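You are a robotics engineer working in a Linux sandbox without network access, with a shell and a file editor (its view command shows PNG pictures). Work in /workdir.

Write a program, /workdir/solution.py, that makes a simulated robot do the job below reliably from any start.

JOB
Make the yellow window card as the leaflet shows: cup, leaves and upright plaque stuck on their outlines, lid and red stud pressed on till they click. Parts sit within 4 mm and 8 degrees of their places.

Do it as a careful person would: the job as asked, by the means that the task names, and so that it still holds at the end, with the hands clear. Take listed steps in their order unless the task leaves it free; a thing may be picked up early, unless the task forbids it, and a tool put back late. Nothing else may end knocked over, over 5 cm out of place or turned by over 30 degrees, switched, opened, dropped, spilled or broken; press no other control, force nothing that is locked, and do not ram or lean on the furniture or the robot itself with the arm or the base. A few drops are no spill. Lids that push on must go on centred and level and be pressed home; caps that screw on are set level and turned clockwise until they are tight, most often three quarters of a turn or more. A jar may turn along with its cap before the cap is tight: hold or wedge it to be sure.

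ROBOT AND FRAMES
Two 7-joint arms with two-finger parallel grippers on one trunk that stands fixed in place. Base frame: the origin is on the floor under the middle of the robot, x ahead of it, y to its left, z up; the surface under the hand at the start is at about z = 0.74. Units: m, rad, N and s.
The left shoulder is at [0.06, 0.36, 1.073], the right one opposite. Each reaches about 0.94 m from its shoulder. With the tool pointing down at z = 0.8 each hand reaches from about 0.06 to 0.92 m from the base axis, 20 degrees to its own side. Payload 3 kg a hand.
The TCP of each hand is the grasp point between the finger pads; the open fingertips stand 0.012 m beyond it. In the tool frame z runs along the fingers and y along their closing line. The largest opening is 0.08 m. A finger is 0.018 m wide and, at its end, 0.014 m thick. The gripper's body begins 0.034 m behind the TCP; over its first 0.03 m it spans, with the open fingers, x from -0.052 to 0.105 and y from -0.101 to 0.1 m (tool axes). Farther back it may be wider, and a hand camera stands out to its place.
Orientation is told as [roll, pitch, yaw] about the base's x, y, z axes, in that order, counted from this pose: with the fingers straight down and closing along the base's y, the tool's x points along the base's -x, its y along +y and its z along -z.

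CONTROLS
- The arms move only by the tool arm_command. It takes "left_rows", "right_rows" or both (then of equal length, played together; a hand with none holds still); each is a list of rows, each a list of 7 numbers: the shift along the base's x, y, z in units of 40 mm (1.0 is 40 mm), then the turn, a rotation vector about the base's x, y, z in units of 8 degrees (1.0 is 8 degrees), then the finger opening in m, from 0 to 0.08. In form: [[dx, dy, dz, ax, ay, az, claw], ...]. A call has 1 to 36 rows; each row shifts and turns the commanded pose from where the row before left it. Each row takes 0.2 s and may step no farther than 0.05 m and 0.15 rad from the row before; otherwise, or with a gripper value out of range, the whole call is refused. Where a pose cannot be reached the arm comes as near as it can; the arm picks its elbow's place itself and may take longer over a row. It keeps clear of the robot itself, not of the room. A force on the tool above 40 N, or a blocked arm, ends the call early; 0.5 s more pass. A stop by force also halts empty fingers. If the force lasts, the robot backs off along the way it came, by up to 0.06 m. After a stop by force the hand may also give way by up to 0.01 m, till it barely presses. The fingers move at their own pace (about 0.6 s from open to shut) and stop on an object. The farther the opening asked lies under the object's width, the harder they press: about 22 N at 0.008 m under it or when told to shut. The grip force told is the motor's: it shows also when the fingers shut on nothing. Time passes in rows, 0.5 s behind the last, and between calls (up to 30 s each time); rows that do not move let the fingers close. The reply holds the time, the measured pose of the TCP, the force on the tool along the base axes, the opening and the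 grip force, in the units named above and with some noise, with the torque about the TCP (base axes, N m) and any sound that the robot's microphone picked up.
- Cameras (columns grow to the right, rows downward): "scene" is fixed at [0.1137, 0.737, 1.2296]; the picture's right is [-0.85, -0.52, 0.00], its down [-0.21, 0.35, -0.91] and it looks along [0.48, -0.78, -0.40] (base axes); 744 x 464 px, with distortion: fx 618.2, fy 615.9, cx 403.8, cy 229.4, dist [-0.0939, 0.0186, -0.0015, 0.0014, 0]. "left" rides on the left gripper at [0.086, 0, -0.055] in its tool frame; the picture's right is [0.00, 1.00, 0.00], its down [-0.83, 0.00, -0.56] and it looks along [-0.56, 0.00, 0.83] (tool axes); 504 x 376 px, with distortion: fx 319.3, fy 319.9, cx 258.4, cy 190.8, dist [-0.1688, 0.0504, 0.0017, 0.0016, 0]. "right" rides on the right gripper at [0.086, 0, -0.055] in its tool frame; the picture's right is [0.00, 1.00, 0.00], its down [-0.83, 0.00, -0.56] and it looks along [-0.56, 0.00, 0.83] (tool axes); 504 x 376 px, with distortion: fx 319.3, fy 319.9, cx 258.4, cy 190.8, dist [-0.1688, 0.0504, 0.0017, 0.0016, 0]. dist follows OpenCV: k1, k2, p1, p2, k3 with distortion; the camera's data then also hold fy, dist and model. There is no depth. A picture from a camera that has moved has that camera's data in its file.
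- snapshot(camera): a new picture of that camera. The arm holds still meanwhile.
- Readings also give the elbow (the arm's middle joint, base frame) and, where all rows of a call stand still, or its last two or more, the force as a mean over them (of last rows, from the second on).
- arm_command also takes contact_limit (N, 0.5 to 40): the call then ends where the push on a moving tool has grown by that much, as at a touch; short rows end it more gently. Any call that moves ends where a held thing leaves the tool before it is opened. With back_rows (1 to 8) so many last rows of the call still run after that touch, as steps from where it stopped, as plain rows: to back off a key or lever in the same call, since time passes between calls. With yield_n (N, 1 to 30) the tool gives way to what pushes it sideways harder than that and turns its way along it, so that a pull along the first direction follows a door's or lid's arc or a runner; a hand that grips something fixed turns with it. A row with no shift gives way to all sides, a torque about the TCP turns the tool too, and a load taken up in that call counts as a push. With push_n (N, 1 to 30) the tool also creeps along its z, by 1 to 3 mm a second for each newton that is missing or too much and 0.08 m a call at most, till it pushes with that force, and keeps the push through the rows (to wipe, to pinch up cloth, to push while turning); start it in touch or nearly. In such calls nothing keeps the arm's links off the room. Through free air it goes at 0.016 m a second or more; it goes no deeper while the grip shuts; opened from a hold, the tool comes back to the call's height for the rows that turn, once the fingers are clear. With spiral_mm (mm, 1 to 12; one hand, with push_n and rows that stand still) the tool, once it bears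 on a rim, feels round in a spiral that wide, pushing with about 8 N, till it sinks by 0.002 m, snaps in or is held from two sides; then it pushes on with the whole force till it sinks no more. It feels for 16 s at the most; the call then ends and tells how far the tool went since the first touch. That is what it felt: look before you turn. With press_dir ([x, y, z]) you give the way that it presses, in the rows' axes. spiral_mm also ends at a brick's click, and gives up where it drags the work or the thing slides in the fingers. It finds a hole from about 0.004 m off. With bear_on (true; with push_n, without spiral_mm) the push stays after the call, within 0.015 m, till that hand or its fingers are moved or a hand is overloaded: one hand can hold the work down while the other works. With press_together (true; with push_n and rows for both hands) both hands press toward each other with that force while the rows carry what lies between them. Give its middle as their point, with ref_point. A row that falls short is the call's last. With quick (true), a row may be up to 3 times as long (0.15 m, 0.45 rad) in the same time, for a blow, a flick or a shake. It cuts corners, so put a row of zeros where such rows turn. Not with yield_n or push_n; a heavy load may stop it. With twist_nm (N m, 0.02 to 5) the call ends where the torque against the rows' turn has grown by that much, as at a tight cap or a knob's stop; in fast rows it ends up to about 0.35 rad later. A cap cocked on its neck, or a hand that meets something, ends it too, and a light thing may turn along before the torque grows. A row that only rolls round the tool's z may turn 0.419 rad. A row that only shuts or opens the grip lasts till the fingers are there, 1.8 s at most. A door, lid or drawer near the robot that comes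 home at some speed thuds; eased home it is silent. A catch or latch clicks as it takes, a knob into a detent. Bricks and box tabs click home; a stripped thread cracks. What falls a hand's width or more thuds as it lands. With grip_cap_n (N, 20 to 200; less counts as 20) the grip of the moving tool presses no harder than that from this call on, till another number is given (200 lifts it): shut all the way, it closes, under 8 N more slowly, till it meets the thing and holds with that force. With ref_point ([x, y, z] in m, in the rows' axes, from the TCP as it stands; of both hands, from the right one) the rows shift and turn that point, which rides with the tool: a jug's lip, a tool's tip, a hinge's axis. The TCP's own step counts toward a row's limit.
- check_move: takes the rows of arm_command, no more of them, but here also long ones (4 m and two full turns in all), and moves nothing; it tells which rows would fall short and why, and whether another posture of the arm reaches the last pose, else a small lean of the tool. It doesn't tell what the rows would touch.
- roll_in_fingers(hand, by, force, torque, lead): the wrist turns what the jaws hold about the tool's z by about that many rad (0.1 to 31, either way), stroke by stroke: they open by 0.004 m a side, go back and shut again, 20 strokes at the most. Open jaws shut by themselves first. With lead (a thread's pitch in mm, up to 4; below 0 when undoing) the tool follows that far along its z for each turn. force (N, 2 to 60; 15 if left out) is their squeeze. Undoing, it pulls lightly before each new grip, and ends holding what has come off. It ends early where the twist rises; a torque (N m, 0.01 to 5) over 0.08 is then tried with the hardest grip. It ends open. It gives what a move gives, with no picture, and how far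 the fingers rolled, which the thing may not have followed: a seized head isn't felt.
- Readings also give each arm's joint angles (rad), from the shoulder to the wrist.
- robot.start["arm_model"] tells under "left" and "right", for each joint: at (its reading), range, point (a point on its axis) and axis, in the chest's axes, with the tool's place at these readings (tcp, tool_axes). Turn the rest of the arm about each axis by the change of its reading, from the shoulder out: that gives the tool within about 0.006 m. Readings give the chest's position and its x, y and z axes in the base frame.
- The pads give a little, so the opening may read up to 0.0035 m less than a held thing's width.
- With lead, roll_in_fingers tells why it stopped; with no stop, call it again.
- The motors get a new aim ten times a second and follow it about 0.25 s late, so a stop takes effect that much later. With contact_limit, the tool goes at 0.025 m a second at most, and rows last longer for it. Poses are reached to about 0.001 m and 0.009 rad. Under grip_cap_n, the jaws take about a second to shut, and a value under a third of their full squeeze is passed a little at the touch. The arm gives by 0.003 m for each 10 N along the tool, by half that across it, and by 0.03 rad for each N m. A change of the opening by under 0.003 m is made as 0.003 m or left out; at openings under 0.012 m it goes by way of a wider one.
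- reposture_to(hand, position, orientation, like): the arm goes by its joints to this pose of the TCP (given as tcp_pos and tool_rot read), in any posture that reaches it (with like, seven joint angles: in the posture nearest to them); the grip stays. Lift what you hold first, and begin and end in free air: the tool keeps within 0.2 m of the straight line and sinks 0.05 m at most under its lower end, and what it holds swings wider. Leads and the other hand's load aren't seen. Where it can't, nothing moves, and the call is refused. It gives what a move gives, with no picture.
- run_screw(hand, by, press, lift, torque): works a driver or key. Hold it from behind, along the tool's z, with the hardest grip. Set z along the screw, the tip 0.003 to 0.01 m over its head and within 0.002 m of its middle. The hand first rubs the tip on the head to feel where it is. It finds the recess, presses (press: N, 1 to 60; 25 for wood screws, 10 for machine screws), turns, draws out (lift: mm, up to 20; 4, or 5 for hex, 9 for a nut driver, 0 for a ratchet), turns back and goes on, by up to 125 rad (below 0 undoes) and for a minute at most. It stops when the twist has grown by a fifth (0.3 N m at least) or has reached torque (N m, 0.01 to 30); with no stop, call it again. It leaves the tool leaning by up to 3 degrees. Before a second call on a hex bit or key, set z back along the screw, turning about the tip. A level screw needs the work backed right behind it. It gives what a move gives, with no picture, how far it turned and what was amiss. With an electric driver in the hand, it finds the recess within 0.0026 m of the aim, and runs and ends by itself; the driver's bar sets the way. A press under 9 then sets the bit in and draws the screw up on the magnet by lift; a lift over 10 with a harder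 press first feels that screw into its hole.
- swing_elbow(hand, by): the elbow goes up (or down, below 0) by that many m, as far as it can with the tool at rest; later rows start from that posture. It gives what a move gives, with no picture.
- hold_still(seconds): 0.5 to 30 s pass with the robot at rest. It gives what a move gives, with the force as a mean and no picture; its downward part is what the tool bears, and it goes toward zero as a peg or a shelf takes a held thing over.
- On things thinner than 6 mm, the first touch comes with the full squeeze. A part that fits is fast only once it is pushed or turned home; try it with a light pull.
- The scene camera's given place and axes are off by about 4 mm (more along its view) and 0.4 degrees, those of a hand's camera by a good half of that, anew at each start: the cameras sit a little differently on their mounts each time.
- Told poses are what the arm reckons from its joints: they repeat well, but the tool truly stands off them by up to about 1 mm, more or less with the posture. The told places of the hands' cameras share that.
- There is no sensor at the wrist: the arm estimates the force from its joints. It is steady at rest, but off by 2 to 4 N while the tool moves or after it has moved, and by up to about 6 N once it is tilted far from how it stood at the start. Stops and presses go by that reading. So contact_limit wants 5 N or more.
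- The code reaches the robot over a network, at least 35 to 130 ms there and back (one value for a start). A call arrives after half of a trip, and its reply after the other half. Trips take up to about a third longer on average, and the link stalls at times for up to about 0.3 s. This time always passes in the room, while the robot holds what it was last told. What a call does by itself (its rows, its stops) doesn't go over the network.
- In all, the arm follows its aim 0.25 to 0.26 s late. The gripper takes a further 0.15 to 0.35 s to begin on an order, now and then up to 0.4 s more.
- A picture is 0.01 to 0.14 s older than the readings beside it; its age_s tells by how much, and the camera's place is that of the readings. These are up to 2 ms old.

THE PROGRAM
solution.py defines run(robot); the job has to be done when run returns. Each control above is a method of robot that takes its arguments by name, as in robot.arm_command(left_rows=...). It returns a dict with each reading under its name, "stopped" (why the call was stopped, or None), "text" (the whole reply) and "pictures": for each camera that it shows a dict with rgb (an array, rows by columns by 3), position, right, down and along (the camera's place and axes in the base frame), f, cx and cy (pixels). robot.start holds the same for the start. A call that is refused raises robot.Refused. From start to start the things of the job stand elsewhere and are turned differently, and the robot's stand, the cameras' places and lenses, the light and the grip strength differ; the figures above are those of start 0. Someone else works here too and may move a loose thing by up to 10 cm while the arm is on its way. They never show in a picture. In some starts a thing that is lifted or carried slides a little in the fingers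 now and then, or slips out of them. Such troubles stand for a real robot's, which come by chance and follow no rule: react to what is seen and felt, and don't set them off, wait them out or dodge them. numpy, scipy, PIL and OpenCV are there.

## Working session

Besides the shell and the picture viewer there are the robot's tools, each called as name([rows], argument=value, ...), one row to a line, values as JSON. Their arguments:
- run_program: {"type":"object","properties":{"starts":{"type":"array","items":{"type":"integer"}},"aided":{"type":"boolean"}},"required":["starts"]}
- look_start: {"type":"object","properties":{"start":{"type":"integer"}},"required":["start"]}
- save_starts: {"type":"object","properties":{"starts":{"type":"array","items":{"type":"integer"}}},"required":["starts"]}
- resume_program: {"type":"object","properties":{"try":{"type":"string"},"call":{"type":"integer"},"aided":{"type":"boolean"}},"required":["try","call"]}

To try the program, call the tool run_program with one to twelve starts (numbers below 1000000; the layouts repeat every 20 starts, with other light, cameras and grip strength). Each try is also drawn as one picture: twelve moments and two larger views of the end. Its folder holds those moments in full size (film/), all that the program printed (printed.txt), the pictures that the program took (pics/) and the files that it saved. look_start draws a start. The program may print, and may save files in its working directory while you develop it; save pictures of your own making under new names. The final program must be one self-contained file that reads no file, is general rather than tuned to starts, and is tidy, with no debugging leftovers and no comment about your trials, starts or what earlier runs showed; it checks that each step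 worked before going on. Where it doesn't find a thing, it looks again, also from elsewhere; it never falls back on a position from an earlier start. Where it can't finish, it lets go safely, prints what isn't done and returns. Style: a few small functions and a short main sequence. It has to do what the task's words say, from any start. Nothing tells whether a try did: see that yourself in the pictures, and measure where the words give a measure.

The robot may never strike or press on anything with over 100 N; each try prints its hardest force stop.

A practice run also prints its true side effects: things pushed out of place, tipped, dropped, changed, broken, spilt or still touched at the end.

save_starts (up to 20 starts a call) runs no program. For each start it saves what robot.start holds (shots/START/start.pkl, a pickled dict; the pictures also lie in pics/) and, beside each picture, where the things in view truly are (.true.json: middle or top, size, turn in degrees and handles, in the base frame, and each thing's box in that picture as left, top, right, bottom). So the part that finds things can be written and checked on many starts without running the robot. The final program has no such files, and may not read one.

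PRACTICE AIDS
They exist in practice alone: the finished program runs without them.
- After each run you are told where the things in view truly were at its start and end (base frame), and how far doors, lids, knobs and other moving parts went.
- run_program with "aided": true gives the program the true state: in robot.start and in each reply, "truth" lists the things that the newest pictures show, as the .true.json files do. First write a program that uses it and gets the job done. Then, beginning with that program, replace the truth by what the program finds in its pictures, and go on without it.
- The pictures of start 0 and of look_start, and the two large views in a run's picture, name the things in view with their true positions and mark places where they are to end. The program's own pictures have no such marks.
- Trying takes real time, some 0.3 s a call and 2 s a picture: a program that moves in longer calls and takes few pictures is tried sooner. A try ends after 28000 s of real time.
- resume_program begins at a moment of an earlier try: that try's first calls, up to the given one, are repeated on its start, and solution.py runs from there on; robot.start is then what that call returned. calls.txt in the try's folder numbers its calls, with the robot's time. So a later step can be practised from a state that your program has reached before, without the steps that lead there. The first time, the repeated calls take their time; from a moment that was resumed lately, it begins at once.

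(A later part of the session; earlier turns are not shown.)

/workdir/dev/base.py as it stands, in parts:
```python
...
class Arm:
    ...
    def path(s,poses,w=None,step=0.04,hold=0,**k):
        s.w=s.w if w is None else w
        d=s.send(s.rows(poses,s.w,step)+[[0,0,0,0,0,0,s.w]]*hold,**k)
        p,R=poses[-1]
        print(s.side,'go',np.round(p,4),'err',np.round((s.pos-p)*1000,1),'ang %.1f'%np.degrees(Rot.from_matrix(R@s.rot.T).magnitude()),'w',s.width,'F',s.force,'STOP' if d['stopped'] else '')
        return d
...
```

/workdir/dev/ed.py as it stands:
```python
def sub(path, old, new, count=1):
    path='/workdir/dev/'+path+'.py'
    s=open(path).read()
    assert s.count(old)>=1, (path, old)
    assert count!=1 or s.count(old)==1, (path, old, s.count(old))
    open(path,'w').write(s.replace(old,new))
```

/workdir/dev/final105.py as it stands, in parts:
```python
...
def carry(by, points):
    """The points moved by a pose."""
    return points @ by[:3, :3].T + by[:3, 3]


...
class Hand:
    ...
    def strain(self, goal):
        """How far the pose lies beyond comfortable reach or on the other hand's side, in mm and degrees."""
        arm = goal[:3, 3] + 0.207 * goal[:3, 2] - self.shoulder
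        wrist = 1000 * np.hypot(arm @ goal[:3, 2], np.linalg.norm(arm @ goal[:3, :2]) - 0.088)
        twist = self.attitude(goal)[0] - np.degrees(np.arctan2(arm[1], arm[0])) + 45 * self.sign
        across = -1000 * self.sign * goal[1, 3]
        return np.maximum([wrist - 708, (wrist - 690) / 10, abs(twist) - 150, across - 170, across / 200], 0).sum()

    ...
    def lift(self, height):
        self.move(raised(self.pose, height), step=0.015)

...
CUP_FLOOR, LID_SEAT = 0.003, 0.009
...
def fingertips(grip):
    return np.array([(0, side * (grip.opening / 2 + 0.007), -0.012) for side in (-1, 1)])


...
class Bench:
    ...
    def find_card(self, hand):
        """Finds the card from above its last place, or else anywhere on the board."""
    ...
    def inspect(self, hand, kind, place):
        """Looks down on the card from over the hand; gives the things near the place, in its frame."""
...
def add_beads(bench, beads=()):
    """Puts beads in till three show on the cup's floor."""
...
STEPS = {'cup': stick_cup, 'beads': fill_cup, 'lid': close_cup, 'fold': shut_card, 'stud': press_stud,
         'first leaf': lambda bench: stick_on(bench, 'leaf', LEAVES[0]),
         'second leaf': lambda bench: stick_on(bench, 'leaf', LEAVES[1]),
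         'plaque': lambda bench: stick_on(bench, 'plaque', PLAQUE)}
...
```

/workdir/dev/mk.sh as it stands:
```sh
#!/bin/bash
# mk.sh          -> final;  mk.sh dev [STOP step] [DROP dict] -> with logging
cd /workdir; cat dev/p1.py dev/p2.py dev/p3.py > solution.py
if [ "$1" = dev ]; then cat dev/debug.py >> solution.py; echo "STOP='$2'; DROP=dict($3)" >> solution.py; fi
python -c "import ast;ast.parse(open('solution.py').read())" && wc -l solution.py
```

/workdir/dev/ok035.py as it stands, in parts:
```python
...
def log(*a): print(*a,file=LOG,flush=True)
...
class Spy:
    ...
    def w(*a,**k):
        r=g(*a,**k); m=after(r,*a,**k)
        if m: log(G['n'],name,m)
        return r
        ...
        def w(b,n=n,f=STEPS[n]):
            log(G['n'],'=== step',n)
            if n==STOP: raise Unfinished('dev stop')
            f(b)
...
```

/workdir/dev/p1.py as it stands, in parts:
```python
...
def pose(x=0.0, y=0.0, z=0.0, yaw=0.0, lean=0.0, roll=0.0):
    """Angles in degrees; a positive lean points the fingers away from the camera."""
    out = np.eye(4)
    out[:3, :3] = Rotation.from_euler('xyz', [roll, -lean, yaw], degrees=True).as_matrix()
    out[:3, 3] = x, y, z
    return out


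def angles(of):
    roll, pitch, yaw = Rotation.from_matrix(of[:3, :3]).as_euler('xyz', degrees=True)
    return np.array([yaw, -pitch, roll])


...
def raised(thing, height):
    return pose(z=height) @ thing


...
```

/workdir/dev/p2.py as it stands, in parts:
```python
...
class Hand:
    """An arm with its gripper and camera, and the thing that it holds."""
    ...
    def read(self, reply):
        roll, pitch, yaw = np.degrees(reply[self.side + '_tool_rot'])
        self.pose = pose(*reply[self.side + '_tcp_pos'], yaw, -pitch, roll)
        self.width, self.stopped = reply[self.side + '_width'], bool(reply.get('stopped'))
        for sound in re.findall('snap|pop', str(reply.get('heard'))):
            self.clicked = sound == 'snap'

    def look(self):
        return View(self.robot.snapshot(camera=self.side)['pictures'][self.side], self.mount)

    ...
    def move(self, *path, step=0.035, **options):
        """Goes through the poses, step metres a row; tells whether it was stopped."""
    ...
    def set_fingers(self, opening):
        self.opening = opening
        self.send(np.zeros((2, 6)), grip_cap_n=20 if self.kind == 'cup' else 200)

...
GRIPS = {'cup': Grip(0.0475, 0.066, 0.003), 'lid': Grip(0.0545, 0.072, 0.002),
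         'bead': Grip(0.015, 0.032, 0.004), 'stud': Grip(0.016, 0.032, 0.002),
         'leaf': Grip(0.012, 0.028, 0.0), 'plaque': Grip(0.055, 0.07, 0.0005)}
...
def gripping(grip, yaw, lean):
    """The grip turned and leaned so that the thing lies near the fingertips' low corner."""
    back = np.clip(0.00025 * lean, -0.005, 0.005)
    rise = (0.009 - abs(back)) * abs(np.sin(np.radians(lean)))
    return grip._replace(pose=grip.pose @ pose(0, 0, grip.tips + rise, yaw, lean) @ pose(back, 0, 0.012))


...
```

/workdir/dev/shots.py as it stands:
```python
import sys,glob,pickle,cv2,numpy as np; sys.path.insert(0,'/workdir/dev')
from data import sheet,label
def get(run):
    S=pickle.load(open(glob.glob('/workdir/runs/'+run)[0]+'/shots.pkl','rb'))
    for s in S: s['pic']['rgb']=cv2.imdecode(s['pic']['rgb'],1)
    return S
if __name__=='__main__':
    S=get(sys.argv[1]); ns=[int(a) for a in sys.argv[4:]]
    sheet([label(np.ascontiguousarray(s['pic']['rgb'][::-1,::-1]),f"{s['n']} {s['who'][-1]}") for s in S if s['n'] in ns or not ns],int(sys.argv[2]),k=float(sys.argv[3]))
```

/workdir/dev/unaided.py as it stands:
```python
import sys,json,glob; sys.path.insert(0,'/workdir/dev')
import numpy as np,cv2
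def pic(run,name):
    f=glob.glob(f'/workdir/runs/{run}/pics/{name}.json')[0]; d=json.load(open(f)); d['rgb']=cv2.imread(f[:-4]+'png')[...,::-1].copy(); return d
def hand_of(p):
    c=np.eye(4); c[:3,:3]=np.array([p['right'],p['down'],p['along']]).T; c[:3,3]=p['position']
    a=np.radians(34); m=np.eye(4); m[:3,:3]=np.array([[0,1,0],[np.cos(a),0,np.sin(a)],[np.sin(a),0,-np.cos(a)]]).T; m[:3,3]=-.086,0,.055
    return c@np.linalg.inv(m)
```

```bash
cd /workdir && cat dev/p1.py dev/p2.py dev/p3.py > solution.py && cat >> solution.py <<'EOF'


def run(robot):
    global mounting_error
    mounting_error=lambda *_: np.eye(4); robot.start['pictures']={'left':0,'right':0}
    h=Hand(robot,'right'); h.opening=0.032
    def show(tag,goal=None):
        r=robot.arm_command(right_rows=[[0,0,0,0,0,0,h.opening]]); h.read(r)
        b=[(x['centre'],x['yaw'],x['tilt']) for x in r.get('truth',[]) if 'bead' in x['name'] and x['centre'][0]>.8]
        print(tag,r['right_tcp_pos'],None if goal is None else ((h.pose-goal)[:3,3]*1000).round(1),angles(h.pose).round(1),r['right_width'],r['right_wrist_force'],b)
    h.look()
    thing=pose(.8801,-.0335,.7399)
    for tips in (.004,.003,.002,.001):
        g=gripping(GRIPS['bead']._replace(tips=tips),-160,-30); goal=thing@g.pose
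        h.move(raised(goal,.02),step=.01)
        st=h.move(goal,step=.005,contact_limit=8); show(f'down {tips} {st}',goal)
        h.set_fingers(0); show('shut',goal); h.look()
        got=h.width>.01
        h.move(raised(h.pose,.01),step=.005); show('up'); h.move(goal,step=.005,contact_limit=8)
        h.set_fingers(.032)
EOF
```

```text
(no output)
```

resume_program(try="106_start415", call=102, aided=true)

```text
start 415: the program ran to its end; ended at 202 s after 41 calls; force stops 0; side effects: none; picture: runs/107_start415/film.png
truly, at the start (base frame, m): yellow window card middle [0.713, 0.079, 0.754], turned 38.0 degrees; shaker cup middle [0.756, 0.252, 0.76], turned -105.0 degrees; gold shaker bead middle [0.845, 0.223, 0.754], turned 159.0 degrees; gold shaker bead middle [0.726, 0.371, 0.754], turned 9.0 degrees; gold shaker bead middle [0.871, 0.025, 0.744], turned -65.0 degrees; stick-on leaf middle [0.78, -0.185, 0.761], turned -90.0 degrees; stick-on leaf middle [0.78, -0.255, 0.761], turned -90.0 degrees; stick-on plaque middle [0.7, -0.22, 0.761], turned -90.0 degrees; shaker lid middle [0.585, 0.16, 0.755], turned 180.0 degrees; red press stud middle [0.603, -0.243, 0.755], turned -40.0 degrees; yellow window card cover middle [0.641, 0.011, 0.76], turned to 11.0 degrees (shut 180.0, open 0.0); pink project board middle [0.69, 0.015, 0.749], turned -90.0 degrees
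truly, at the end (base frame, m): yellow window card middle [0.714, 0.079, 0.754], turned 39.0 degrees; shaker cup middle [0.695, 0.102, 0.759], turned -106.0 degrees; gold shaker bead middle [0.686, 0.095, 0.759], turned 158.0 degrees; gold shaker bead middle [0.704, 0.098, 0.759], turned 7.0 degrees; gold shaker bead middle [0.881, -0.033, 0.744], turned -65.0 degrees; stick-on leaf middle [0.78, -0.185, 0.761], turned -90.0 degrees; stick-on leaf middle [0.78, -0.255, 0.761], turned -90.0 degrees; stick-on plaque middle [0.7, -0.22, 0.761], turned -90.0 degrees; shaker lid middle [0.585, 0.16, 0.755], turned 180.0 degrees; red press stud middle [0.603, -0.243, 0.755], turned -40.0 degrees; window card leaflet middle [1.019, 0.011, 0.873], turned -94.0 degrees; pink project board middle [0.69, 0.015, 0.749], turned -90.0 degrees; yellow window card cover middle [0.642, 0.01, 0.76], turned to 10.9 degrees (shut 180.0, open 0.0)
truly, parts that move: yellow window card cover turns from 180 (shut) to 0 (open) degrees: 11 at the start, 10.9 to 11 on the way, 10.9 at the end
down 0.004 False [0.8766, -0.0351, 0.7713] [-1.9 -1.  12.5] [-159.7  -29.9    0. ] 0.0317 [-0.3, 1.7, -1.0] [([0.881, -0.033, 0.744], -65.0, 180)]
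shut [0.8766, -0.0351, 0.7713] [-1.9 -1.  12.5] [-159.7  -29.9    0. ] 0.0 [-0.2, 1.7, -0.9] [([0.881, -0.033, 0.744], -65.0, 180)]
up [0.877, -0.0345, 0.7814] None [-159.7  -29.9    0. ] 0.0 [-1.3, 1.5, -2.5] [([0.881, -0.033, 0.744], -65.0, 180)]
down 0.003 False [0.8766, -0.0348, 0.7701] [-1.9 -0.7 12.3] [-160.1  -29.9   -0. ] 0.032 [-0.3, 2.0, 0.7] [([0.881, -0.033, 0.744], -65.0, 180)]
shut [0.8766, -0.0348, 0.7701] [-1.9 -0.7 12.3] [-160.1  -29.9   -0. ] 0.0 [-0.4, 2.1, 0.8] [([0.881, -0.033, 0.744], -65.0, 180)]
up [0.8769, -0.0341, 0.7802] None [-160.1  -30.     0. ] 0.0 [0.5, 2.0, -1.8] [([0.881, -0.033, 0.744], -65.0, 180)]
down 0.002 False [0.8771, -0.0343, 0.7723] [-1.4 -0.2 15.5] [-159.7  -30.     0. ] 0.032 [-0.1, 2.3, -0.6] [([0.881, -0.033, 0.744], -65.0, 180)]
shut [0.8771, -0.0347, 0.7719] [-1.4 -0.6 15.1] [-159.7  -30.5    0. ] 0.0 [-0.3, 1.5, -1.3] [([0.881, -0.033, 0.744], -65.0, 180)]
up [0.8777, -0.0346, 0.7819] None [-159.7  -30.4    0. ] 0.0 [-1.5, 1.5, -1.1] [([0.881, -0.033, 0.744], -65.0, 180)]
down 0.001 False [0.8772, -0.035, 0.7714] [-1.3 -0.9 15.6] [-159.7  -30.    -0. ] 0.032 [-1.0, 1.6, -0.4] [([0.881, -0.033, 0.744], -65.0, 180)]
shut [0.8772, -0.0351, 0.7713] [-1.3 -1.  15.5] [-159.7  -30.    -0. ] 0.0 [-0.9, 1.6, -0.4] [([0.881, -0.033, 0.744], -65.0, 180)]
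up [0.8773, -0.0351, 0.781] None [-159.7  -30.    -0. ] 0.0 [0.7, 1.8, -1.1] [([0.881, -0.033, 0.744], -65.0, 180)]
```

```bash
cd /workdir && cp dev/final105.py solution.py && for s in 418 419; do ls runs/106_start$s/pics | grep png | tr '\n' ' ' | sed 's/.png//g'; echo; done; python - <<'EOF'
for s in (419,417):
    L=[l.split() for l in open(f'/workdir/runs/106_start{s}/calls.txt') if l[0].isdigit()]
    t=0;o=[]
    for n,tt,_,k in (l[:4] for l in L):
        o.append((f'|S{n}|' if k=='snapshot' else f'{float(tt)-t:.1f}'+('' if k=='arm_command' else 'r'))); t=float(tt)
    print(s,' '.join(o))
EOF
```

```text
000_left 000_right 000_scene 006_left 008_left 016_right 018_right 026_left 029_left 036_left 039_left 048_left 057_left 065_right 068_right 075_right 077_right 088_right 095_left 098_left 105_left 107_left 117_left 120_left 122_left 129_left 131_left 141_left 144_left 146_left 153_left 155_left 164_left 172_left 180_left 187_right 189_right 203_right 205_right 211_right 221_right 229_right 235_left 251_right 254_right 256_right 262_right 264_right 274_right 281_right 283_right 289_right 291_right 300_right 307_right 309_right 311_right 318_right 320_right 328_right 336_right 338_right 340_right 346_right 348_right 357_right 364_right 
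000_left 000_right 000_scene 006_left 008_left 016_right 018_right 026_left 028_left 036_left 038_left 048_left 056_left 059_left 062_left 069_left 071_left 082_left 085_left 087_left 094_left 096_left 107_left 110_left 112_left 119_left 121_left 132_left 134_left 136_left 143_left 146_left 155_left 163_left 171_left 173_left 179_left 189_left 197_left 199_left 215_right 217_right 220_right 226_right 228_right 238_right 245_right 247_right 253_right 256_right 264_right 272_right 274_right 276_right 283_right 285_right 293_right 301_right 303_right 305_right 311_right 313_right 322_right 329_right 
419 2.3 1.9r 1.4 2.4 |S5| 2.2 |S7| 2.6 1.9r 1.4 2.1r 2.5 |S13| 2.2 |S15| 4.4 1.9r 1.4 2.1r 2.4 |S21| 2.1 |S23| 1.2 1.6 1.8 1.4 3.2 |S29| 1.5 |S31| 1.2 2.6 1.0 1.5 1.4 1.4 1.3 |S39| 2.2 1.1 2.7 2.1 1.4 1.4 |S46| 3.7 |S48| 1.9 |S50| 1.3 1.6 1.4 1.4 2.0 |S56| 1.4 |S58| 1.2 2.9 1.5 1.0 1.4 1.4 1.4 1.2 |S67| 3.0 |S69| 2.2 |S71| 1.3 1.6 1.4 1.4 2.6 |S77| 1.5 |S79| 1.3 3.0 1.3 1.0 1.5 1.2 1.4 1.1 |S88| 3.1 |S90| 2.2 |S92| 1.1 1.6 1.4 1.4 2.4 |S98| 1.4 |S100| 1.3 2.9 1.4 1.2 1.5 1.4 1.3 1.2 |S109| 4.6 |S111| 1.7 |S113| 1.4 1.5 2.4 1.3 3.5 |S119| 1.7 |S121| 1.3 2.3 1.0 1.4 1.4 1.4 1.4 |S129| 2.4 1.2 2.6 2.2 1.4 1.3 |S136| 2.0 1.2 2.2 2.2 1.4 1.4 |S143| 2.5 |S145| 2.1 1.5 2.1 1.4 |S150| 3.0 2.0 2.2 1.0 1.4 1.2 1.4 1.4 |S159| 2.9 1.2 2.5 2.2 1.3 1.4 |S166| 2.3 |S168| 4.3 1.6 1.9r 4.2 2.7 2.2 1.6 3.6 3.6 1.8 2.0 2.1 2.0 |S182| 5.4 |S184| 2.2 |S186| 1.2 1.6 1.4 1.4 4.9 |S192| 1.5 |S194| 1.1 2.7 2.3 1.0 1.5 1.2 1.4 1.4 |S203| 1.5 4.3 1.9r 1.4 2.5 |S209| 2.3 |S211| 1.2 1.8 1.8 1.4 3.2 |S217| 1.6 |S219| 1.5 2.3 1.0 1.5 1.4 1.4 1.3 |S227| 2.1 1.3 2.5 2.2 1.4 1.4 |S234| 3.6 |S236| 2.2 |S238| 1.2 1.6 1.4 1.4 5.5 |S244| 1.6 |S246| 1.3 2.5 1.0 1.4 1.4 1.4 1.4 |S254| 2.1 1.2 2.7 2.1 1.4 1.4 |S261| 4.0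 |S263| 2.0 |S265| 1.2 1.6 1.9 1.4 2.4 |S271| 1.5 |S273| 1.3 2.8 1.0 1.4 1.4 1.4 1.4 |S281| 2.4 1.1 2.8 2.2 1.4 1.5 |S288| 1.6 1.4 3.0 1.9r 1.4
417 2.7 1.9r 1.4 2.7 |S5| 2.2 |S7| 2.6 1.9r 1.3 2.1r 2.3 |S13| 2.2 |S15| 4.5 1.9r 1.4 2.0r 2.7 |S21| 1.8 |S23| 1.0 1.8 1.9 1.3 4.0 |S29| 1.5 |S31| 1.2 2.2 1.0 1.4 1.2 1.3 1.4 |S39| 2.1 1.1 2.5 2.2 1.4 1.3 |S46| 4.4 |S48| 1.8 |S50| 1.4 1.6 1.4 1.3 3.6 |S56| 1.4 |S58| 1.3 2.4 1.4 1.0 1.5 1.3 1.4 1.1 |S67| 3.2 |S69| 2.2 |S71| 1.3 1.6 1.4 1.4 2.2 |S77| 1.4 |S79| 1.3 2.6 1.4 1.0 1.5 1.1 1.4 1.2 |S88| 2.9 |S90| 2.1 |S92| 1.3 1.8 1.5 1.4 2.2 |S98| 1.5 |S100| 1.2 2.5 1.3 1.0 1.4 1.4 1.5 1.2 |S109| 3.9 |S111| 1.7 |S113| 1.1 1.7 2.1 1.4 2.6 |S119| 1.7 |S121| 1.2 2.1 1.0 1.4 1.2 1.4 1.4 |S129| 2.7 1.2 2.3 2.2 1.3 1.4 |S136| 2.0 1.1 2.2 2.2 1.3 1.4 |S143| 3.8 1.9r 1.3 2.7r 3.7 |S149| 2.1 2.5 1.9 1.3 |S154| 7.5 2.0 2.4 1.0 1.5 1.4 1.3 1.4 |S163| 2.6 1.1 2.5 2.1 1.4 1.4 |S170| 6.4 1.9r 1.3 1.9r 3.4 |S176| 4.2 1.5 2.1r 4.9 2.8 2.2 1.5 3.6 3.7 1.8 2.2 2.1 2.0 |S190| 5.3 |S192| 2.2 |S194| 1.3 1.5 1.6 1.4 4.8 |S200| 1.5 |S202| 1.1 2.5 1.9 0.9 1.5 1.3 1.4 1.4 |S211| 1.6 4.2 1.9r 1.4 2.2 |S217| 2.3 |S219| 1.3 1.5 1.4 1.4 2.7 |S225| 1.5 |S227| 1.3 2.4 0.9 1.5 1.4 1.3 1.4 |S235| 2.1 1.2 2.6 2.1 1.4 1.6 |S242| 3.0 |S244| 2.2 |S246| 1.3 1.7 1.8 1.4 5.6 |S252| 1.5 |S254| 1.3 2.5 0.9 1.5 1.1 1.4 1.4 |S262| 2.1 1.2 2.8 2.1 1.4 1.4 |S269| 4.1 |S271| 2.1 |S273| 1.2 1.6 1.9 1.3 2.3 |S279| 1.5 |S281| 1.2 2.6 0.9 1.5 1.2 1.3 1.4 |S289| 2.4 1.1 2.7 2.2 1.3 1.6 |S296| 1.6 1.4 3.0 2.0r 1.4
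```

View /workdir/runs/106_start419/film.png

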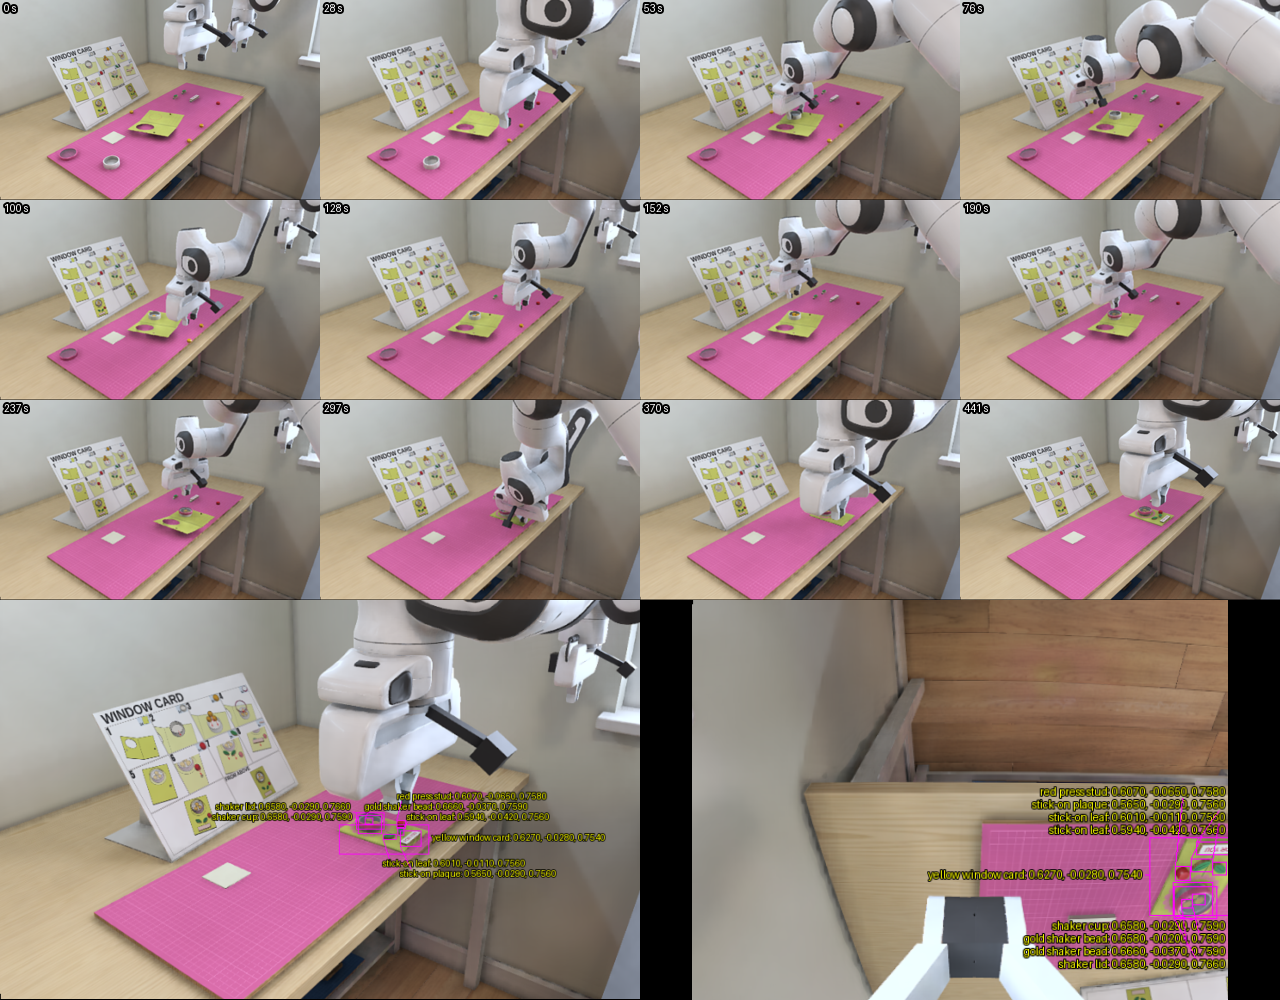

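```bash
cd /workdir && cat > solution.py <<'EOF'
def run(robot):
    print(robot.start['text'][:900])
EOF
```

```text
(no output)
```

resume_program(try="106_start419", call=197)

```text
start 419: the program ran to its end; ended at 300 s after 0 calls; force stops 1, the hardest at 40 N; side effects: wcard cover is still touched; wcard stud is still touched; picture: runs/108_start419/film.png
truly, at the start (base frame, m): yellow window card middle [0.709, 0.054, 0.754], turned -72.0 degrees; shaker cup middle [0.654, 0.369, 0.758], turned 76.0 degrees; gold shaker bead middle [0.839, 0.092, 0.754], turned -62.0 degrees; gold shaker bead middle [0.552, 0.022, 0.754], turned 147.0 degrees; gold shaker bead middle [0.534, 0.133, 0.754], turned -95.0 degrees; stick-on leaf middle [0.78, -0.135, 0.761], turned -90.0 degrees; stick-on leaf middle [0.78, -0.205, 0.761], turned -90.0 degrees; stick-on plaque middle [0.7, -0.17, 0.761], turned -90.0 degrees; shaker lid middle [0.797, 0.42, 0.755], turned 36.0 degrees; red press stud middle [0.591, -0.19, 0.755], turned -8.0 degrees; yellow window card cover middle [0.671, 0.146, 0.76], turned to 11.0 degrees (shut 180.0, open 0.0); pink project board middle [0.69, 0.065, 0.749], turned -90.0 degrees
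truly, at the end (base frame, m): yellow window card middle [0.625, -0.03, 0.754], turned -89.0 degrees; shaker cup middle [0.656, -0.03, 0.759], turned 56.0 degrees; gold shaker bead middle [0.656, -0.021, 0.759], turned -59.0 degrees; gold shaker bead middle [0.664, -0.038, 0.759], turned 130.0 degrees; gold shaker bead middle [0.646, -0.035, 0.759], turned -130.0 degrees; stick-on leaf middle [0.78, -0.135, 0.761], turned -90.0 degrees; stick-on leaf middle [0.78, -0.205, 0.761], turned -90.0 degrees; stick-on plaque middle [0.7, -0.17, 0.761], turned -90.0 degrees; shaker lid middle [0.656, -0.03, 0.766], turned 17.0 degrees; red press stud middle [0.605, -0.067, 0.758], turned 79.0 degrees; yellow window card cover middle [0.616, -0.03, 0.752], turned to 180.1 degrees (shut 180.0, open 0.0); pink project board middle [0.69, 0.065, 0.749], turned -90.0 degrees; window card leaflet middle [1.005, 0.09, 0.873], turned -83.0 degrees
truly, parts that move: yellow window card cover turns from 180 (shut) to 0 (open) degrees: 11 at the start, 11 to 180.1 on the way, 180.1 at the end
t: 299.7
left_tcp_pos: [0.5598, -0.0046, 0.7678]
left_tool_rot: [0.0, -0.348, -1.58]
left_wrist_force: [-1.7, -0.4, 3.3]
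left_wrist_torque: [0.06, -0.15, 0.23]
left_width: 0.0
left_gripper_force: 19.1
left_joint angles: [0.127, 0.744, 0.459, 2.044, 0.033, 0.253, -1.157]
left_elbow: [0.3219, 0.289, 1.255]
right_tcp_pos: [0.6056, -0.0669, 0.7668]
right_tool_rot: [-0.002, -0.241, 1.583]
right_wrist_force: [1.5, 1.0, 3.6]
right_wrist_torque: [-0.04, 0.07, 0.1]
right_width: 0.0158
right_gripper_force: 25.0
right_joint angles: [0.016, 0.747, 0.433, 1.988, -0.164, 0.38, -1.101]
right_elbow: [0.329, -0.3211, 1.2539]
right joints allow a turn about the tool's z of: [1.047, -3.142]
chest position: [-0.0001, -0.0001, 1.0729]
chest axes: [[1.0, 0.0, 0.0], [0.0, 1.0, 0.0], [0.0, 0.0, 1.0]]
heard: snap
stops so far: 1, the hardest at 40 N
stopped in row 9 (right hand): the force on the tool passed its
```

```bash
cd /workdir && cp dev/final105.py solution.py
```

```text
(no output)
```

```bash
cd /workdir && cat dev/ed.py && python - <<'EOF'
import sys; sys.path.insert(0,'dev')
from ed import sub
sub('p2','''        if self.move(goal, step=0.005, contact_limit=8):
            if self.pose[2, 3] > goal[2, 3] + 0.0035:
                self.bumps += list(carry(goal, fingertips(grip)))
                self.lift(0.03)
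                return False
            self.lift(0.001)
''','''        touched = self.move(goal, step=0.005, contact_limit=8)
        if self.pose[2, 3] > goal[2, 3] + 0.0035:
            self.bumps += list(carry(goal, fingertips(grip)))
            self.lift(0.03)
            return False
        if touched:
            self.lift(0.001)
''')
sub('p2','LEANS = 0, 8, 15, 24, -8, -15, -22, -30\n','LEANS = 0, 8, 15, 24, -8, -15, -22, -30, -38\n')
sub('p2','''        return 5 * hand.strain(goal) + crowding + 0.02 * abs(yaw) + 0.25 * (abs(lean) + abs(roll)) + 25 * grip.spare
''','''        tilt = 0.25 * (abs(lean) + abs(roll)) + 2 * max(abs(lean) - 31, 0)
        return 5 * hand.strain(goal) + crowding + 0.02 * abs(yaw) + tilt + 25 * grip.spare
''')
EOF
dev/mk.sh dev lid
```

```text
def sub(path, old, new, count=1):
    path='/workdir/dev/'+path+'.py'
    s=open(path).read()
    assert s.count(old)>=1, (path, old)
    assert count!=1 or s.count(old)==1, (path, old, s.count(old))
    open(path,'w').write(s.replace(old,new))
1376 solution.py
```

run_program(starts=[415,155,175,195], aided=true)

```text
start 415: the program ran to its end; ended at 174 s after 116 calls; force stops 0; side effects: none; picture: runs/109_start415/film.png
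truly, at the start (base frame, m): yellow window card middle [0.713, 0.079, 0.754], turned 38.0 degrees; shaker cup middle [0.756, 0.252, 0.76], turned -105.0 degrees; gold shaker bead middle [0.845, 0.223, 0.754], turned 159.0 degrees; gold shaker bead middle [0.726, 0.371, 0.754], turned 9.0 degrees; gold shaker bead middle [0.871, 0.025, 0.744], turned -65.0 degrees; stick-on leaf middle [0.78, -0.185, 0.761], turned -90.0 degrees; stick-on leaf middle [0.78, -0.255, 0.761], turned -90.0 degrees; stick-on plaque middle [0.7, -0.22, 0.761], turned -90.0 degrees; shaker lid middle [0.585, 0.16, 0.755], turned 180.0 degrees; red press stud middle [0.603, -0.243, 0.755], turned -40.0 degrees; yellow window card cover middle [0.641, 0.011, 0.76], turned to 11.0 degrees (shut 180.0, open 0.0); pink project board middle [0.69, 0.015, 0.749], turned -90.0 degrees
truly, at the end (base frame, m): yellow window card middle [0.712, 0.078, 0.754], turned 38.0 degrees; shaker cup middle [0.693, 0.102, 0.76], turned -107.0 degrees; gold shaker bead middle [0.689, 0.09, 0.759], turned 158.0 degrees; gold shaker bead middle [0.701, 0.108, 0.759], turned 6.0 degrees; gold shaker bead middle [0.683, 0.107, 0.759], turned 172.0 degrees; stick-on leaf middle [0.78, -0.185, 0.761], turned -90.0 degrees; stick-on leaf middle [0.78, -0.255, 0.761], turned -90.0 degrees; stick-on plaque middle [0.7, -0.22, 0.761], turned -90.0 degrees; shaker lid middle [0.585, 0.16, 0.755], turned 180.0 degrees; red press stud middle [0.603, -0.243, 0.755], turned -40.0 degrees
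truly, parts that move: yellow window card cover turns from 180 (shut) to 0 (open) degrees: 11 at the start, 11 to 11 on the way, 11 at the end
Not done: lid, fold, stud, first leaf, second leaf, plaque (dev stop).

start 155: the program ran to its end; ended at 172 s after 116 calls; force stops 0; side effects: none; picture: runs/109_start155/film.png
truly, at the start (base frame, m): yellow window card middle [0.713, 0.079, 0.754], turned 38.0 degrees; shaker cup middle [0.756, 0.252, 0.76], turned -105.0 degrees; gold shaker bead middle [0.845, 0.223, 0.754], turned 159.0 degrees; gold shaker bead middle [0.726, 0.371, 0.754], turned 9.0 degrees; gold shaker bead middle [0.871, 0.026, 0.744], turned -65.0 degrees; stick-on leaf middle [0.78, -0.185, 0.761], turned -90.0 degrees; stick-on leaf middle [0.78, -0.255, 0.761], turned -90.0 degrees; stick-on plaque middle [0.7, -0.22, 0.761], turned -90.0 degrees; shaker lid middle [0.585, 0.16, 0.755], turned 180.0 degrees; red press stud middle [0.603, -0.243, 0.755], turned -40.0 degrees; yellow window card cover middle [0.641, 0.011, 0.76], turned to 11.0 degrees (shut 180.0, open 0.0); pink project board middle [0.69, 0.015, 0.749], turned -90.0 degrees
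truly, at the end (base frame, m): yellow window card middle [0.711, 0.082, 0.754], turned 39.0 degrees; shaker cup middle [0.692, 0.105, 0.759], turned -106.0 degrees; gold shaker bead middle [0.686, 0.097, 0.759], turned 156.0 degrees; gold shaker bead middle [0.703, 0.105, 0.759], turned 7.0 degrees; gold shaker bead middle [0.689, 0.114, 0.759], turned 164.0 degrees; stick-on leaf middle [0.78, -0.185, 0.761], turned -90.0 degrees; stick-on leaf middle [0.78, -0.255, 0.761], turned -90.0 degrees; stick-on plaque middle [0.7, -0.22, 0.761], turned -90.0 degrees; shaker lid middle [0.585, 0.16, 0.755], turned 180.0 degrees; red press stud middle [0.603, -0.243, 0.755], turned -40.0 degrees
truly, parts that move: yellow window card cover turns from 180 (shut) to 0 (open) degrees: 11 at the start, 11 to 11 on the way, 11 at the end
Not done: lid, fold, stud, first leaf, second leaf, plaque (dev stop).

start 175: the program ran to its end; ended at 183 s after 120 calls; force stops 0; side effects: none; picture: runs/109_start175/film.png
truly, at the start (base frame, m): yellow window card middle [0.713, 0.079, 0.754], turned 38.0 degrees; shaker cup middle [0.756, 0.252, 0.76], turned -105.0 degrees; gold shaker bead middle [0.845, 0.223, 0.754], turned 159.0 degrees; gold shaker bead middle [0.726, 0.371, 0.754], turned 9.0 degrees; gold shaker bead middle [0.871, 0.026, 0.744], turned -65.0 degrees; stick-on leaf middle [0.78, -0.185, 0.761], turned -90.0 degrees; stick-on leaf middle [0.78, -0.255, 0.761], turned -90.0 degrees; stick-on plaque middle [0.7, -0.22, 0.761], turned -90.0 degrees; shaker lid middle [0.585, 0.16, 0.755], turned 180.0 degrees; red press stud middle [0.603, -0.243, 0.755], turned -40.0 degrees; yellow window card cover middle [0.641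, 0.011, 0.76], turned to 11.0 degrees (shut 180.0, open 0.0); pink project board middle [0.69, 0.015, 0.749], turned -90.0 degrees
truly, at the end (base frame, m): yellow window card middle [0.713, 0.079, 0.754], turned 38.0 degrees; shaker cup middle [0.695, 0.102, 0.76], turned -107.0 degrees; gold shaker bead middle [0.683, 0.1, 0.759], turned 167.0 degrees; gold shaker bead middle [0.698, 0.112, 0.759], turned 34.0 degrees; gold shaker bead middle [0.7, 0.093, 0.759], turned 98.0 degrees; stick-on leaf middle [0.78, -0.185, 0.761], turned -90.0 degrees; stick-on leaf middle [0.78, -0.255, 0.761], turned -90.0 degrees; stick-on plaque middle [0.7, -0.22, 0.761], turned -90.0 degrees; shaker lid middle [0.585, 0.16, 0.755], turned 180.0 degrees; red press stud middle [0.603, -0.243, 0.755], turned -40.0 degrees
truly, parts that move: yellow window card cover turns from 180 (shut) to 0 (open) degrees: 11 at the start, 11 to 11.1 on the way, 11.1 at the end
Not done: lid, fold, stud, first leaf, second leaf, plaque (dev stop).

start 195: the program ran to its end; ended at 171 s after 116 calls; force stops 0; side effects: none; picture: runs/109_start195/film.png
truly, at the start (base frame, m): yellow window card middle [0.713, 0.079, 0.754], turned 38.0 degrees; shaker cup middle [0.756, 0.252, 0.76], turned -105.0 degrees; gold shaker bead middle [0.845, 0.223, 0.754], turned 159.0 degrees; gold shaker bead middle [0.726, 0.371, 0.754], turned 9.0 degrees; gold shaker bead middle [0.871, 0.025, 0.744], turned -65.0 degrees; stick-on leaf middle [0.78, -0.185, 0.761], turned -90.0 degrees; stick-on leaf middle [0.78, -0.255, 0.761], turned -90.0 degrees; stick-on plaque middle [0.7, -0.22, 0.761], turned -90.0 degrees; shaker lid middle [0.585, 0.16, 0.755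], turned 180.0 degrees; red press stud middle [0.603, -0.243, 0.755], turned -40.0 degrees; yellow window card cover middle [0.641, 0.011, 0.76], turned to 11.0 degrees (shut 180.0, open 0.0); pink project board middle [0.69, 0.015, 0.749], turned -90.0 degrees
truly, at the end (base frame, m): yellow window card middle [0.713, 0.081, 0.754], turned 38.0 degrees; shaker cup middle [0.694, 0.105, 0.76], turned -107.0 degrees; gold shaker bead middle [0.684, 0.098, 0.759], turned 156.0 degrees; gold shaker bead middle [0.703, 0.101, 0.759], turned 6.0 degrees; gold shaker bead middle [0.691, 0.113, 0.759], turned 173.0 degrees; stick-on leaf middle [0.78, -0.185, 0.761], turned -90.0 degrees; stick-on leaf middle [0.78, -0.255, 0.761], turned -90.0 degrees; stick-on plaque middle [0.7, -0.22, 0.761], turned -90.0 degrees; shaker lid middle [0.585, 0.16, 0.755], turned 180.0 degrees; red press stud middle [0.603, -0.243, 0.755], turned -40.0 degrees
truly, parts that move: yellow window card cover turns from 180 (shut) to 0 (open) degrees: 11 at the start, 11 to 11 on the way, 11 at the end
Not done: lid, fold, stud, first leaf, second leaf, plaque (dev stop).
```

```bash
cd /workdir && for s in 415 155 175 195; do echo == $s; grep -E "grasp|check_hold True bead" runs/109_start$s/log.txt | cut -c1-140 | tail -9; done
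```

```text
== 415
58 check_hold True bead [0.53, 0.57, 0.38] [-1.8 -0.4 -17.1][0.0 -8.4 0.1] Terr[0.4 -0.0 -0.7] yaw157.0 tilt1
71   snap l pick/grasp
75 grasp True left bead [725.6 370.6 749.9][0.0 -0.0 -0.0] grip [ 0. -0.  0.] 
77 check_hold True bead [0.55, 0.6, 0.17] [0.1 -0.5 -16.2][0.0 0.4 0.1] Terr[0.8 -0.5 -0.3] yaw6.0 tilt0
79 check_hold True bead [0.57, 0.62, 0.25] [-0.1 -0.3 -16.7][0.0 0.1 0.1] Terr[0.9 0.2 -0.6] yaw6.0 tilt0
93   snap l pick/grasp
97 grasp True left bead [870.6 26.0 739.9][0.0 -0.0 0.0] grip [160. -38.   0.] 
100 check_hold True bead [0.75, 0.75, 0.75] [8.3 -0.6 -17.4][-0.0 37.8 0.0] Terr[0.2 -0.1 0.7] yaw172.0 tilt179
102 check_hold True bead [0.62, 0.68, 0.72] [8.6 -0.2 -17.4][-0.0 38.0 -0.0] Terr[0.3 0.1 -0.1] yaw172.0 tilt179
== 155
58 check_hold True bead [0.6, 0.65, 0.4] [-2.0 0.3 -17.4][0.0 -8.5 0.0] Terr[1.1 -0.2 -0.9] yaw157.0 tilt0
71   snap l pick/grasp
75 grasp True left bead [726.0 371.4 750.0][0.0 -0.0 -0.0] grip [ 0. -0.  0.] 
77 check_hold True bead [0.62, 0.68, 0.23] [0.4 0.2 -16.4][0.0 -0.1 -0.0] Terr[1.0 0.5 -0.2] yaw6.0 tilt2
79 check_hold True bead [0.62, 0.62, 0.3] [0.5 0.3 -16.6][0.0 0.1 0.0] Terr[1.5 0.3 -0.4] yaw6.0 tilt2
93   snap l pick/grasp
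97 grasp True left bead [870.2 26.1 739.9][0.0 -0.0 0.0] grip [170. -38.   0.] 
100 check_hold True bead [0.8, 0.82, 0.78] [9.2 0.2 -17.6][0.0 39.2 0.0] Terr[0.4 1.3 -3.7] yaw164.0 tilt180
102 check_hold True bead [0.85, 0.72, 0.53] [8.8 0.5 -17.2][0.0 38.3 0.1] Terr[0.4 0.6 -2.5] yaw163.0 tilt179
== 175
76 grasp True left bead [870.8 26.8 739.9][0.0 -0.0 0.0] grip [160. -38.   0.] 
79 check_hold True bead [0.57, 0.7, 0.78] [9.5 -0.4 -17.2][0.0 38.4 0.1] Terr[0.6 1.2 -1.0] yaw-178.0 tilt179
81 check_hold True bead [0.72, 0.7, 0.72] [9.2 -0.3 -17.1][0.0 37.7 0.1] Terr[0.4 0.1 -0.5] yaw-178.0 tilt179
94   snap l pick/grasp
94 grasp False left bead [726.7 371.4 750.0][0.0 -0.0 -0.0] grip [ 0. -0.  0.] 
98   snap l pick/grasp
102 grasp True left bead [747.8 317.2 750.0][0.0 -0.0 -0.0] grip [ 0. -0.  0.] 
104 check_hold True bead [0.55, 0.12, 0.25] [1.4 -0.2 -15.8][0.0 -0.3 -0.0] Terr[1.5 0.3 0.2] yaw33.0 tilt0
106 check_hold True bead [0.57, 0.57, 0.17] [1.8 -0.2 -16.0][-0.0 -0.7 0.0] Terr[1.1 1.0 -0.4] yaw34.0 tilt1
== 195
58 check_hold True bead [0.55, 0.65, 0.35] [-1.8 -0.0 -17.0][0.0 -8.5 0.1] Terr[0.7 0.1 -0.3] yaw157.0 tilt1
71   snap l pick/grasp
75 grasp True left bead [725.9 371.5 749.9][0.0 -0.0 -0.0] grip [ 0. -0.  0.] 
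77 check_hold True bead [0.57, 0.65, 0.25] [0.8 -0.4 -15.8][-0.0 -0.3 0.0] Terr[0.9 0.5 -0.2] yaw6.0 tilt1
79 check_hold True bead [0.53, 0.6, 0.25] [0.6 0.0 -16.0][-0.0 0.2 -0.0] Terr[1.0 0.5 -0.6] yaw7.0 tilt0
93   snap l pick/grasp
97 grasp True left bead [872.0 26.9 740.0][0.0 -0.0 0.0] grip [160. -38.   0.] 
100 check_hold True bead [0.47, 0.6, 0.68] [9.2 -0.4 -17.2][0.0 38.3 0.0] Terr[0.6 1.0 -0.6] yaw173.0 tilt179
102 check_hold True bead [0.8, 0.68, 0.65] [9.1 -0.5 -17.3][0.0 38.0 0.1] Terr[0.8 0.3 0.0] yaw173.0 tilt179
```

```bash
cd /workdir && cat dev/res.sh; dev/mk.sh dev from:beads && python - <<'EOF' >> solution.py
import sys; sys.path.insert(0,'/workdir/dev')
from unaided import *
from final105 import *
R='106_start415'; M={}
for s in 'left','right':
    p=pic(R,'000_'+s); h=hand_of(p); h[:3,:3]=np.eye(3); M[s]=mounting_error(p,h).tolist()
rails=[(k,pose(x,y,.753).tolist()) for k,x,y in (('leaf',.78,-.185),('leaf',.78,-.255),('plaque',.7,-.22))]
print('STATE=',dict(mount=M,board=[[.53,.85],[-.384,.412]],card=pose(.715,.079,.75,39).tolist(),card_kind='card',rails=rails))
print('''
def more(b):
    b.find_card(b.left); add_beads(b,b.inspect(b.left,'bead',raised(b.cup,CUP_FLOOR)))
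STEPS['beads']=more
''')
EOF
```

```text
#!/bin/bash
# res.sh 053_start337 CALL 'second leaf' [drops] : build a solution.py for resume_program (CALL must be an arm_command, hands empty)
cd /workdir; dev/mk.sh dev "from:$3" "$4"
python - "$1" "$2" >> solution.py <<'P'
import sys; sys.path.insert(0,'/workdir/dev')
from shots import get
exec(open('/workdir/dev/p1.py').read())
S=get(sys.argv[1]); s=[s for s in S if s['n']<=int(sys.argv[2])][-1]
seen={(x['name'][9:],tuple(x['centre'])) for a in S[:4] for x in a['truth'] if 'stick-on' in x['name']}
print('STATE=',dict(mount={a['side']:a['mount'].tolist() for a in S},board=s['board'].tolist(),card=s['card'].tolist(),card_kind=s['card_kind'],
  rails=[(k,pose(*c[:2],.753,90*(k=='leaf')).tolist()) for k,c in seen]))
P
1376 solution.py
```

resume_program(try="106_start415", call=102, aided=true)

```text
start 415: the program ran to its end; ended at 256 s after 49 calls; force stops 0; side effects: none; picture: runs/110_start415/film.png
truly, at the start (base frame, m): yellow window card middle [0.713, 0.079, 0.754], turned 38.0 degrees; shaker cup middle [0.756, 0.252, 0.76], turned -105.0 degrees; gold shaker bead middle [0.845, 0.223, 0.754], turned 159.0 degrees; gold shaker bead middle [0.726, 0.371, 0.754], turned 9.0 degrees; gold shaker bead middle [0.871, 0.025, 0.744], turned -65.0 degrees; stick-on leaf middle [0.78, -0.185, 0.761], turned -90.0 degrees; stick-on leaf middle [0.78, -0.255, 0.761], turned -90.0 degrees; stick-on plaque middle [0.7, -0.22, 0.761], turned -90.0 degrees; shaker lid middle [0.585, 0.16, 0.755], turned 180.0 degrees; red press stud middle [0.603, -0.243, 0.755], turned -40.0 degrees; yellow window card cover middle [0.641, 0.011, 0.76], turned to 11.0 degrees (shut 180.0, open 0.0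); pink project board middle [0.69, 0.015, 0.749], turned -90.0 degrees
truly, at the end (base frame, m): yellow window card middle [0.714, 0.079, 0.754], turned 39.0 degrees; shaker cup middle [0.695, 0.102, 0.759], turned -106.0 degrees; gold shaker bead middle [0.686, 0.095, 0.759], turned 158.0 degrees; gold shaker bead middle [0.704, 0.098, 0.759], turned 7.0 degrees; gold shaker bead middle [0.695, -0.065, 0.754], turned 114.0 degrees; stick-on leaf middle [0.78, -0.185, 0.761], turned -90.0 degrees; stick-on leaf middle [0.78, -0.255, 0.761], turned -90.0 degrees; stick-on plaque middle [0.7, -0.22, 0.761], turned -90.0 degrees; shaker lid middle [0.585, 0.16, 0.755], turned 180.0 degrees; red press stud middle [0.603, -0.243, 0.755], turned -40.0 degrees
truly, parts that move: yellow window card cover turns from 180 (shut) to 0 (open) degrees: 11 at the start, 10.9 to 11 on the way, 10.9 at the end
Not done: beads, lid, fold, stud, first leaf, second leaf, plaque (the right hand cannot get where it has to go).
```

```bash
cd /workdir && cut -c1-420 runs/110_start415/log.txt | tail -22
```

```text
17   snap r begin/survey
17 survey {'cup': 1, 'lid': 1, 'bead': 3, 'stud': 1, 'leaf': 2, 'plaque': 1} card [713.8 78.4 750.7][38.7 -0.0 -0.3]
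19 repost right [0.023, -0.642, 0.007, 2.868, 0.01, 0.915, 0.024] [-0.0631, -0.3622, 1.3751] None
21 repost left [0.037, 0.065, 0.021, 2.332, 0.0, 0.749, 0.054] [0.1619, 0.354, 1.3831] None
23   snap l more/find_card
23 find_card [713.6 78.6 751.2][38.7 0.0 -0.3] Terr[-0.4 -0.4 1.2] yaw39.0 tilt0
25   snap l more/inspect
25 track_card True 0.76 [713.5 78.8 751.3][38.7 0.2 -0.2] Terr[-0.5 -0.2 1.3] yaw39.0 tilt0
25 inspect bead 0.78 [-10.0 0.0 0.0][0.0 -0.0 0.0]Terr[0.9 1.0 0.9] yaw158.0 tilt0 [4.0 -8.0 0.0][0.0 -0.0 0.0]Terr[-1.1 0.5 1.0] yaw7.0 tilt0
27 repost left [0.019, -0.644, 0.016, 2.871, 0.01, 0.908, 0.023] [-0.064, 0.3611, 1.3749] None
29 repost right [0.028, 0.065, 0.031, 2.332, -0.003, 0.749, 0.066] [0.1619, -0.3552, 1.383] None
32   snap r put_bead/pick
34   snap r pick/grasp
36     r {'contact_limit': 8} z 0.7598 w 0.0323 F [-2.0, 1.7, -1.6]  
37     r {'grip_cap_n': 200} z 0.7601 w 0.0139 F [-1.7, 1.7, -0.6]  
38 grasp True right bead [879.5 -33.1 739.9][0.0 -0.0 -0.0] grip [-160.  -38.    0.] 
39 STOPTEXT stopped in row 9 (right hand): the held thing left the tool; the commanded pose is now the measured one [0.657, -0.1206, 0.805] [0.026, 0.705, 0.264, 1.861, -2.231, 0.115, -1.08] [0.3251, -0.3311, 1.262]
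39     r {} z 0.805 w 0.0 F [-0.6, -0.3, -0.9] stopped in row 9 (right hand): the held thing left the tool; 
41 repost right [0.052, 0.654, 0.227, 1.881, -2.162, 0.082, -1.126] [0.315, -0.3279, 1.2749] None
44 MISSED [694.5 106.9 824.0][-71.1 -37.9 0.3] at [671.6 -18.4 824.9][75.9 -38.0 0.4] strain 0.5345305519821778 [0.592, 1.374, 0.162, 0.473, -0.559, 1.84, -0.653] t: 246.0 left_tcp_pos: [0.3803, 0.3502, 1.0003] left_tool_rot: [-0.002, 0.004, -0.002] left_wrist_force: [-0.8, 0.7, -0.6] left_wrist_torque: [0.0, -0.27, 0.07] left_width: 0.0795 left_gripper_force: 0.1 left_joint angles: [0.019, -0.637, 0.01, 2.862, 0.01,
48 repost right [0.024, -0.639, 0.003, 2.866, 0.009, 0.916, 0.024] [-0.0621, -0.3631, 1.376] None
END [('card', [0.714, 0.079, 0.754], 39.0, 0), ('cup', [0.695, 0.102, 0.759], -106.0, 0), ('bead', [0.686, 0.095, 0.759], 158.0, 0), ('bead', [0.704, 0.098, 0.759], 7.0, 0), ('bead', [0.695, -0.065, 0.754], 114.0, 0), ('leaf', [0.78, -0.185, 0.761], -90.0, 0), ('leaf', [0.78, -0.255, 0.761], -90.0, 0), ('plaque', [0.7, -0.22, 0.761], -90.0, 0), ('lid', [0.585, 0.16, 0.755], 180.0, 0), ('stud', [0.603, -0.243, 0.755],
```

```bash
cd /workdir && python - <<'EOF'
import glob,re,collections,numpy as np
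W=collections.defaultdict(list)
for f in sorted(glob.glob('runs/*/log.txt')):
    if int(f[5:8])<52: continue
    L=open(f).read().split('\n')
    for i,l in enumerate(L):
        m=re.search(r'grasp True \w+ bead .* grip \[(.*?)\]',l)
        if m:
            lean=round(float(m[1].split()[1])); w=[re.search(r' w ([\d.]+)',x) for x in L[max(i-3,0):i] if 'grip_cap' in x]
            nxt=[x for x in L[i:i+14] if 'check_hold' in x or 'DROP' in x][:2]
            if w and not any('DROP' in x for x in nxt): W[lean].append((float(w[-1][1]),any('check_hold False' in x for x in nxt) or not nxt))
for k in sorted(W):
    a=np.array(W[k]); print(k,len(a),'width',(np.percentile(a[:,0],[0,10,50,90])*1000).round(1),'lost',int(a[:,1].sum()), (a[a[:,1]>0,0]*1000).round(1)[:12])
EOF
```

```text
-38 5 width [13.9 14.  14.3 14.6] lost 1 [13.9]
-30 6 width [14.1 14.2 14.3 14.4] lost 2 [14.4 14.4]
-15 1 width [15.3 15.3 15.3 15.3] lost 0 []
0 345 width [13.6 14.  14.4 14.6] lost 8 [14.  14.4 14.3 14.6 14.6 14.4 14.4 14.3]
8 46 width [13.8 14.  14.4 14.5] lost 0 []
15 15 width [13.6 14.3 14.4 14.6] lost 1 [14.4]
24 3 width [14.3 14.3 14.4 14.5] lost 0 []
```

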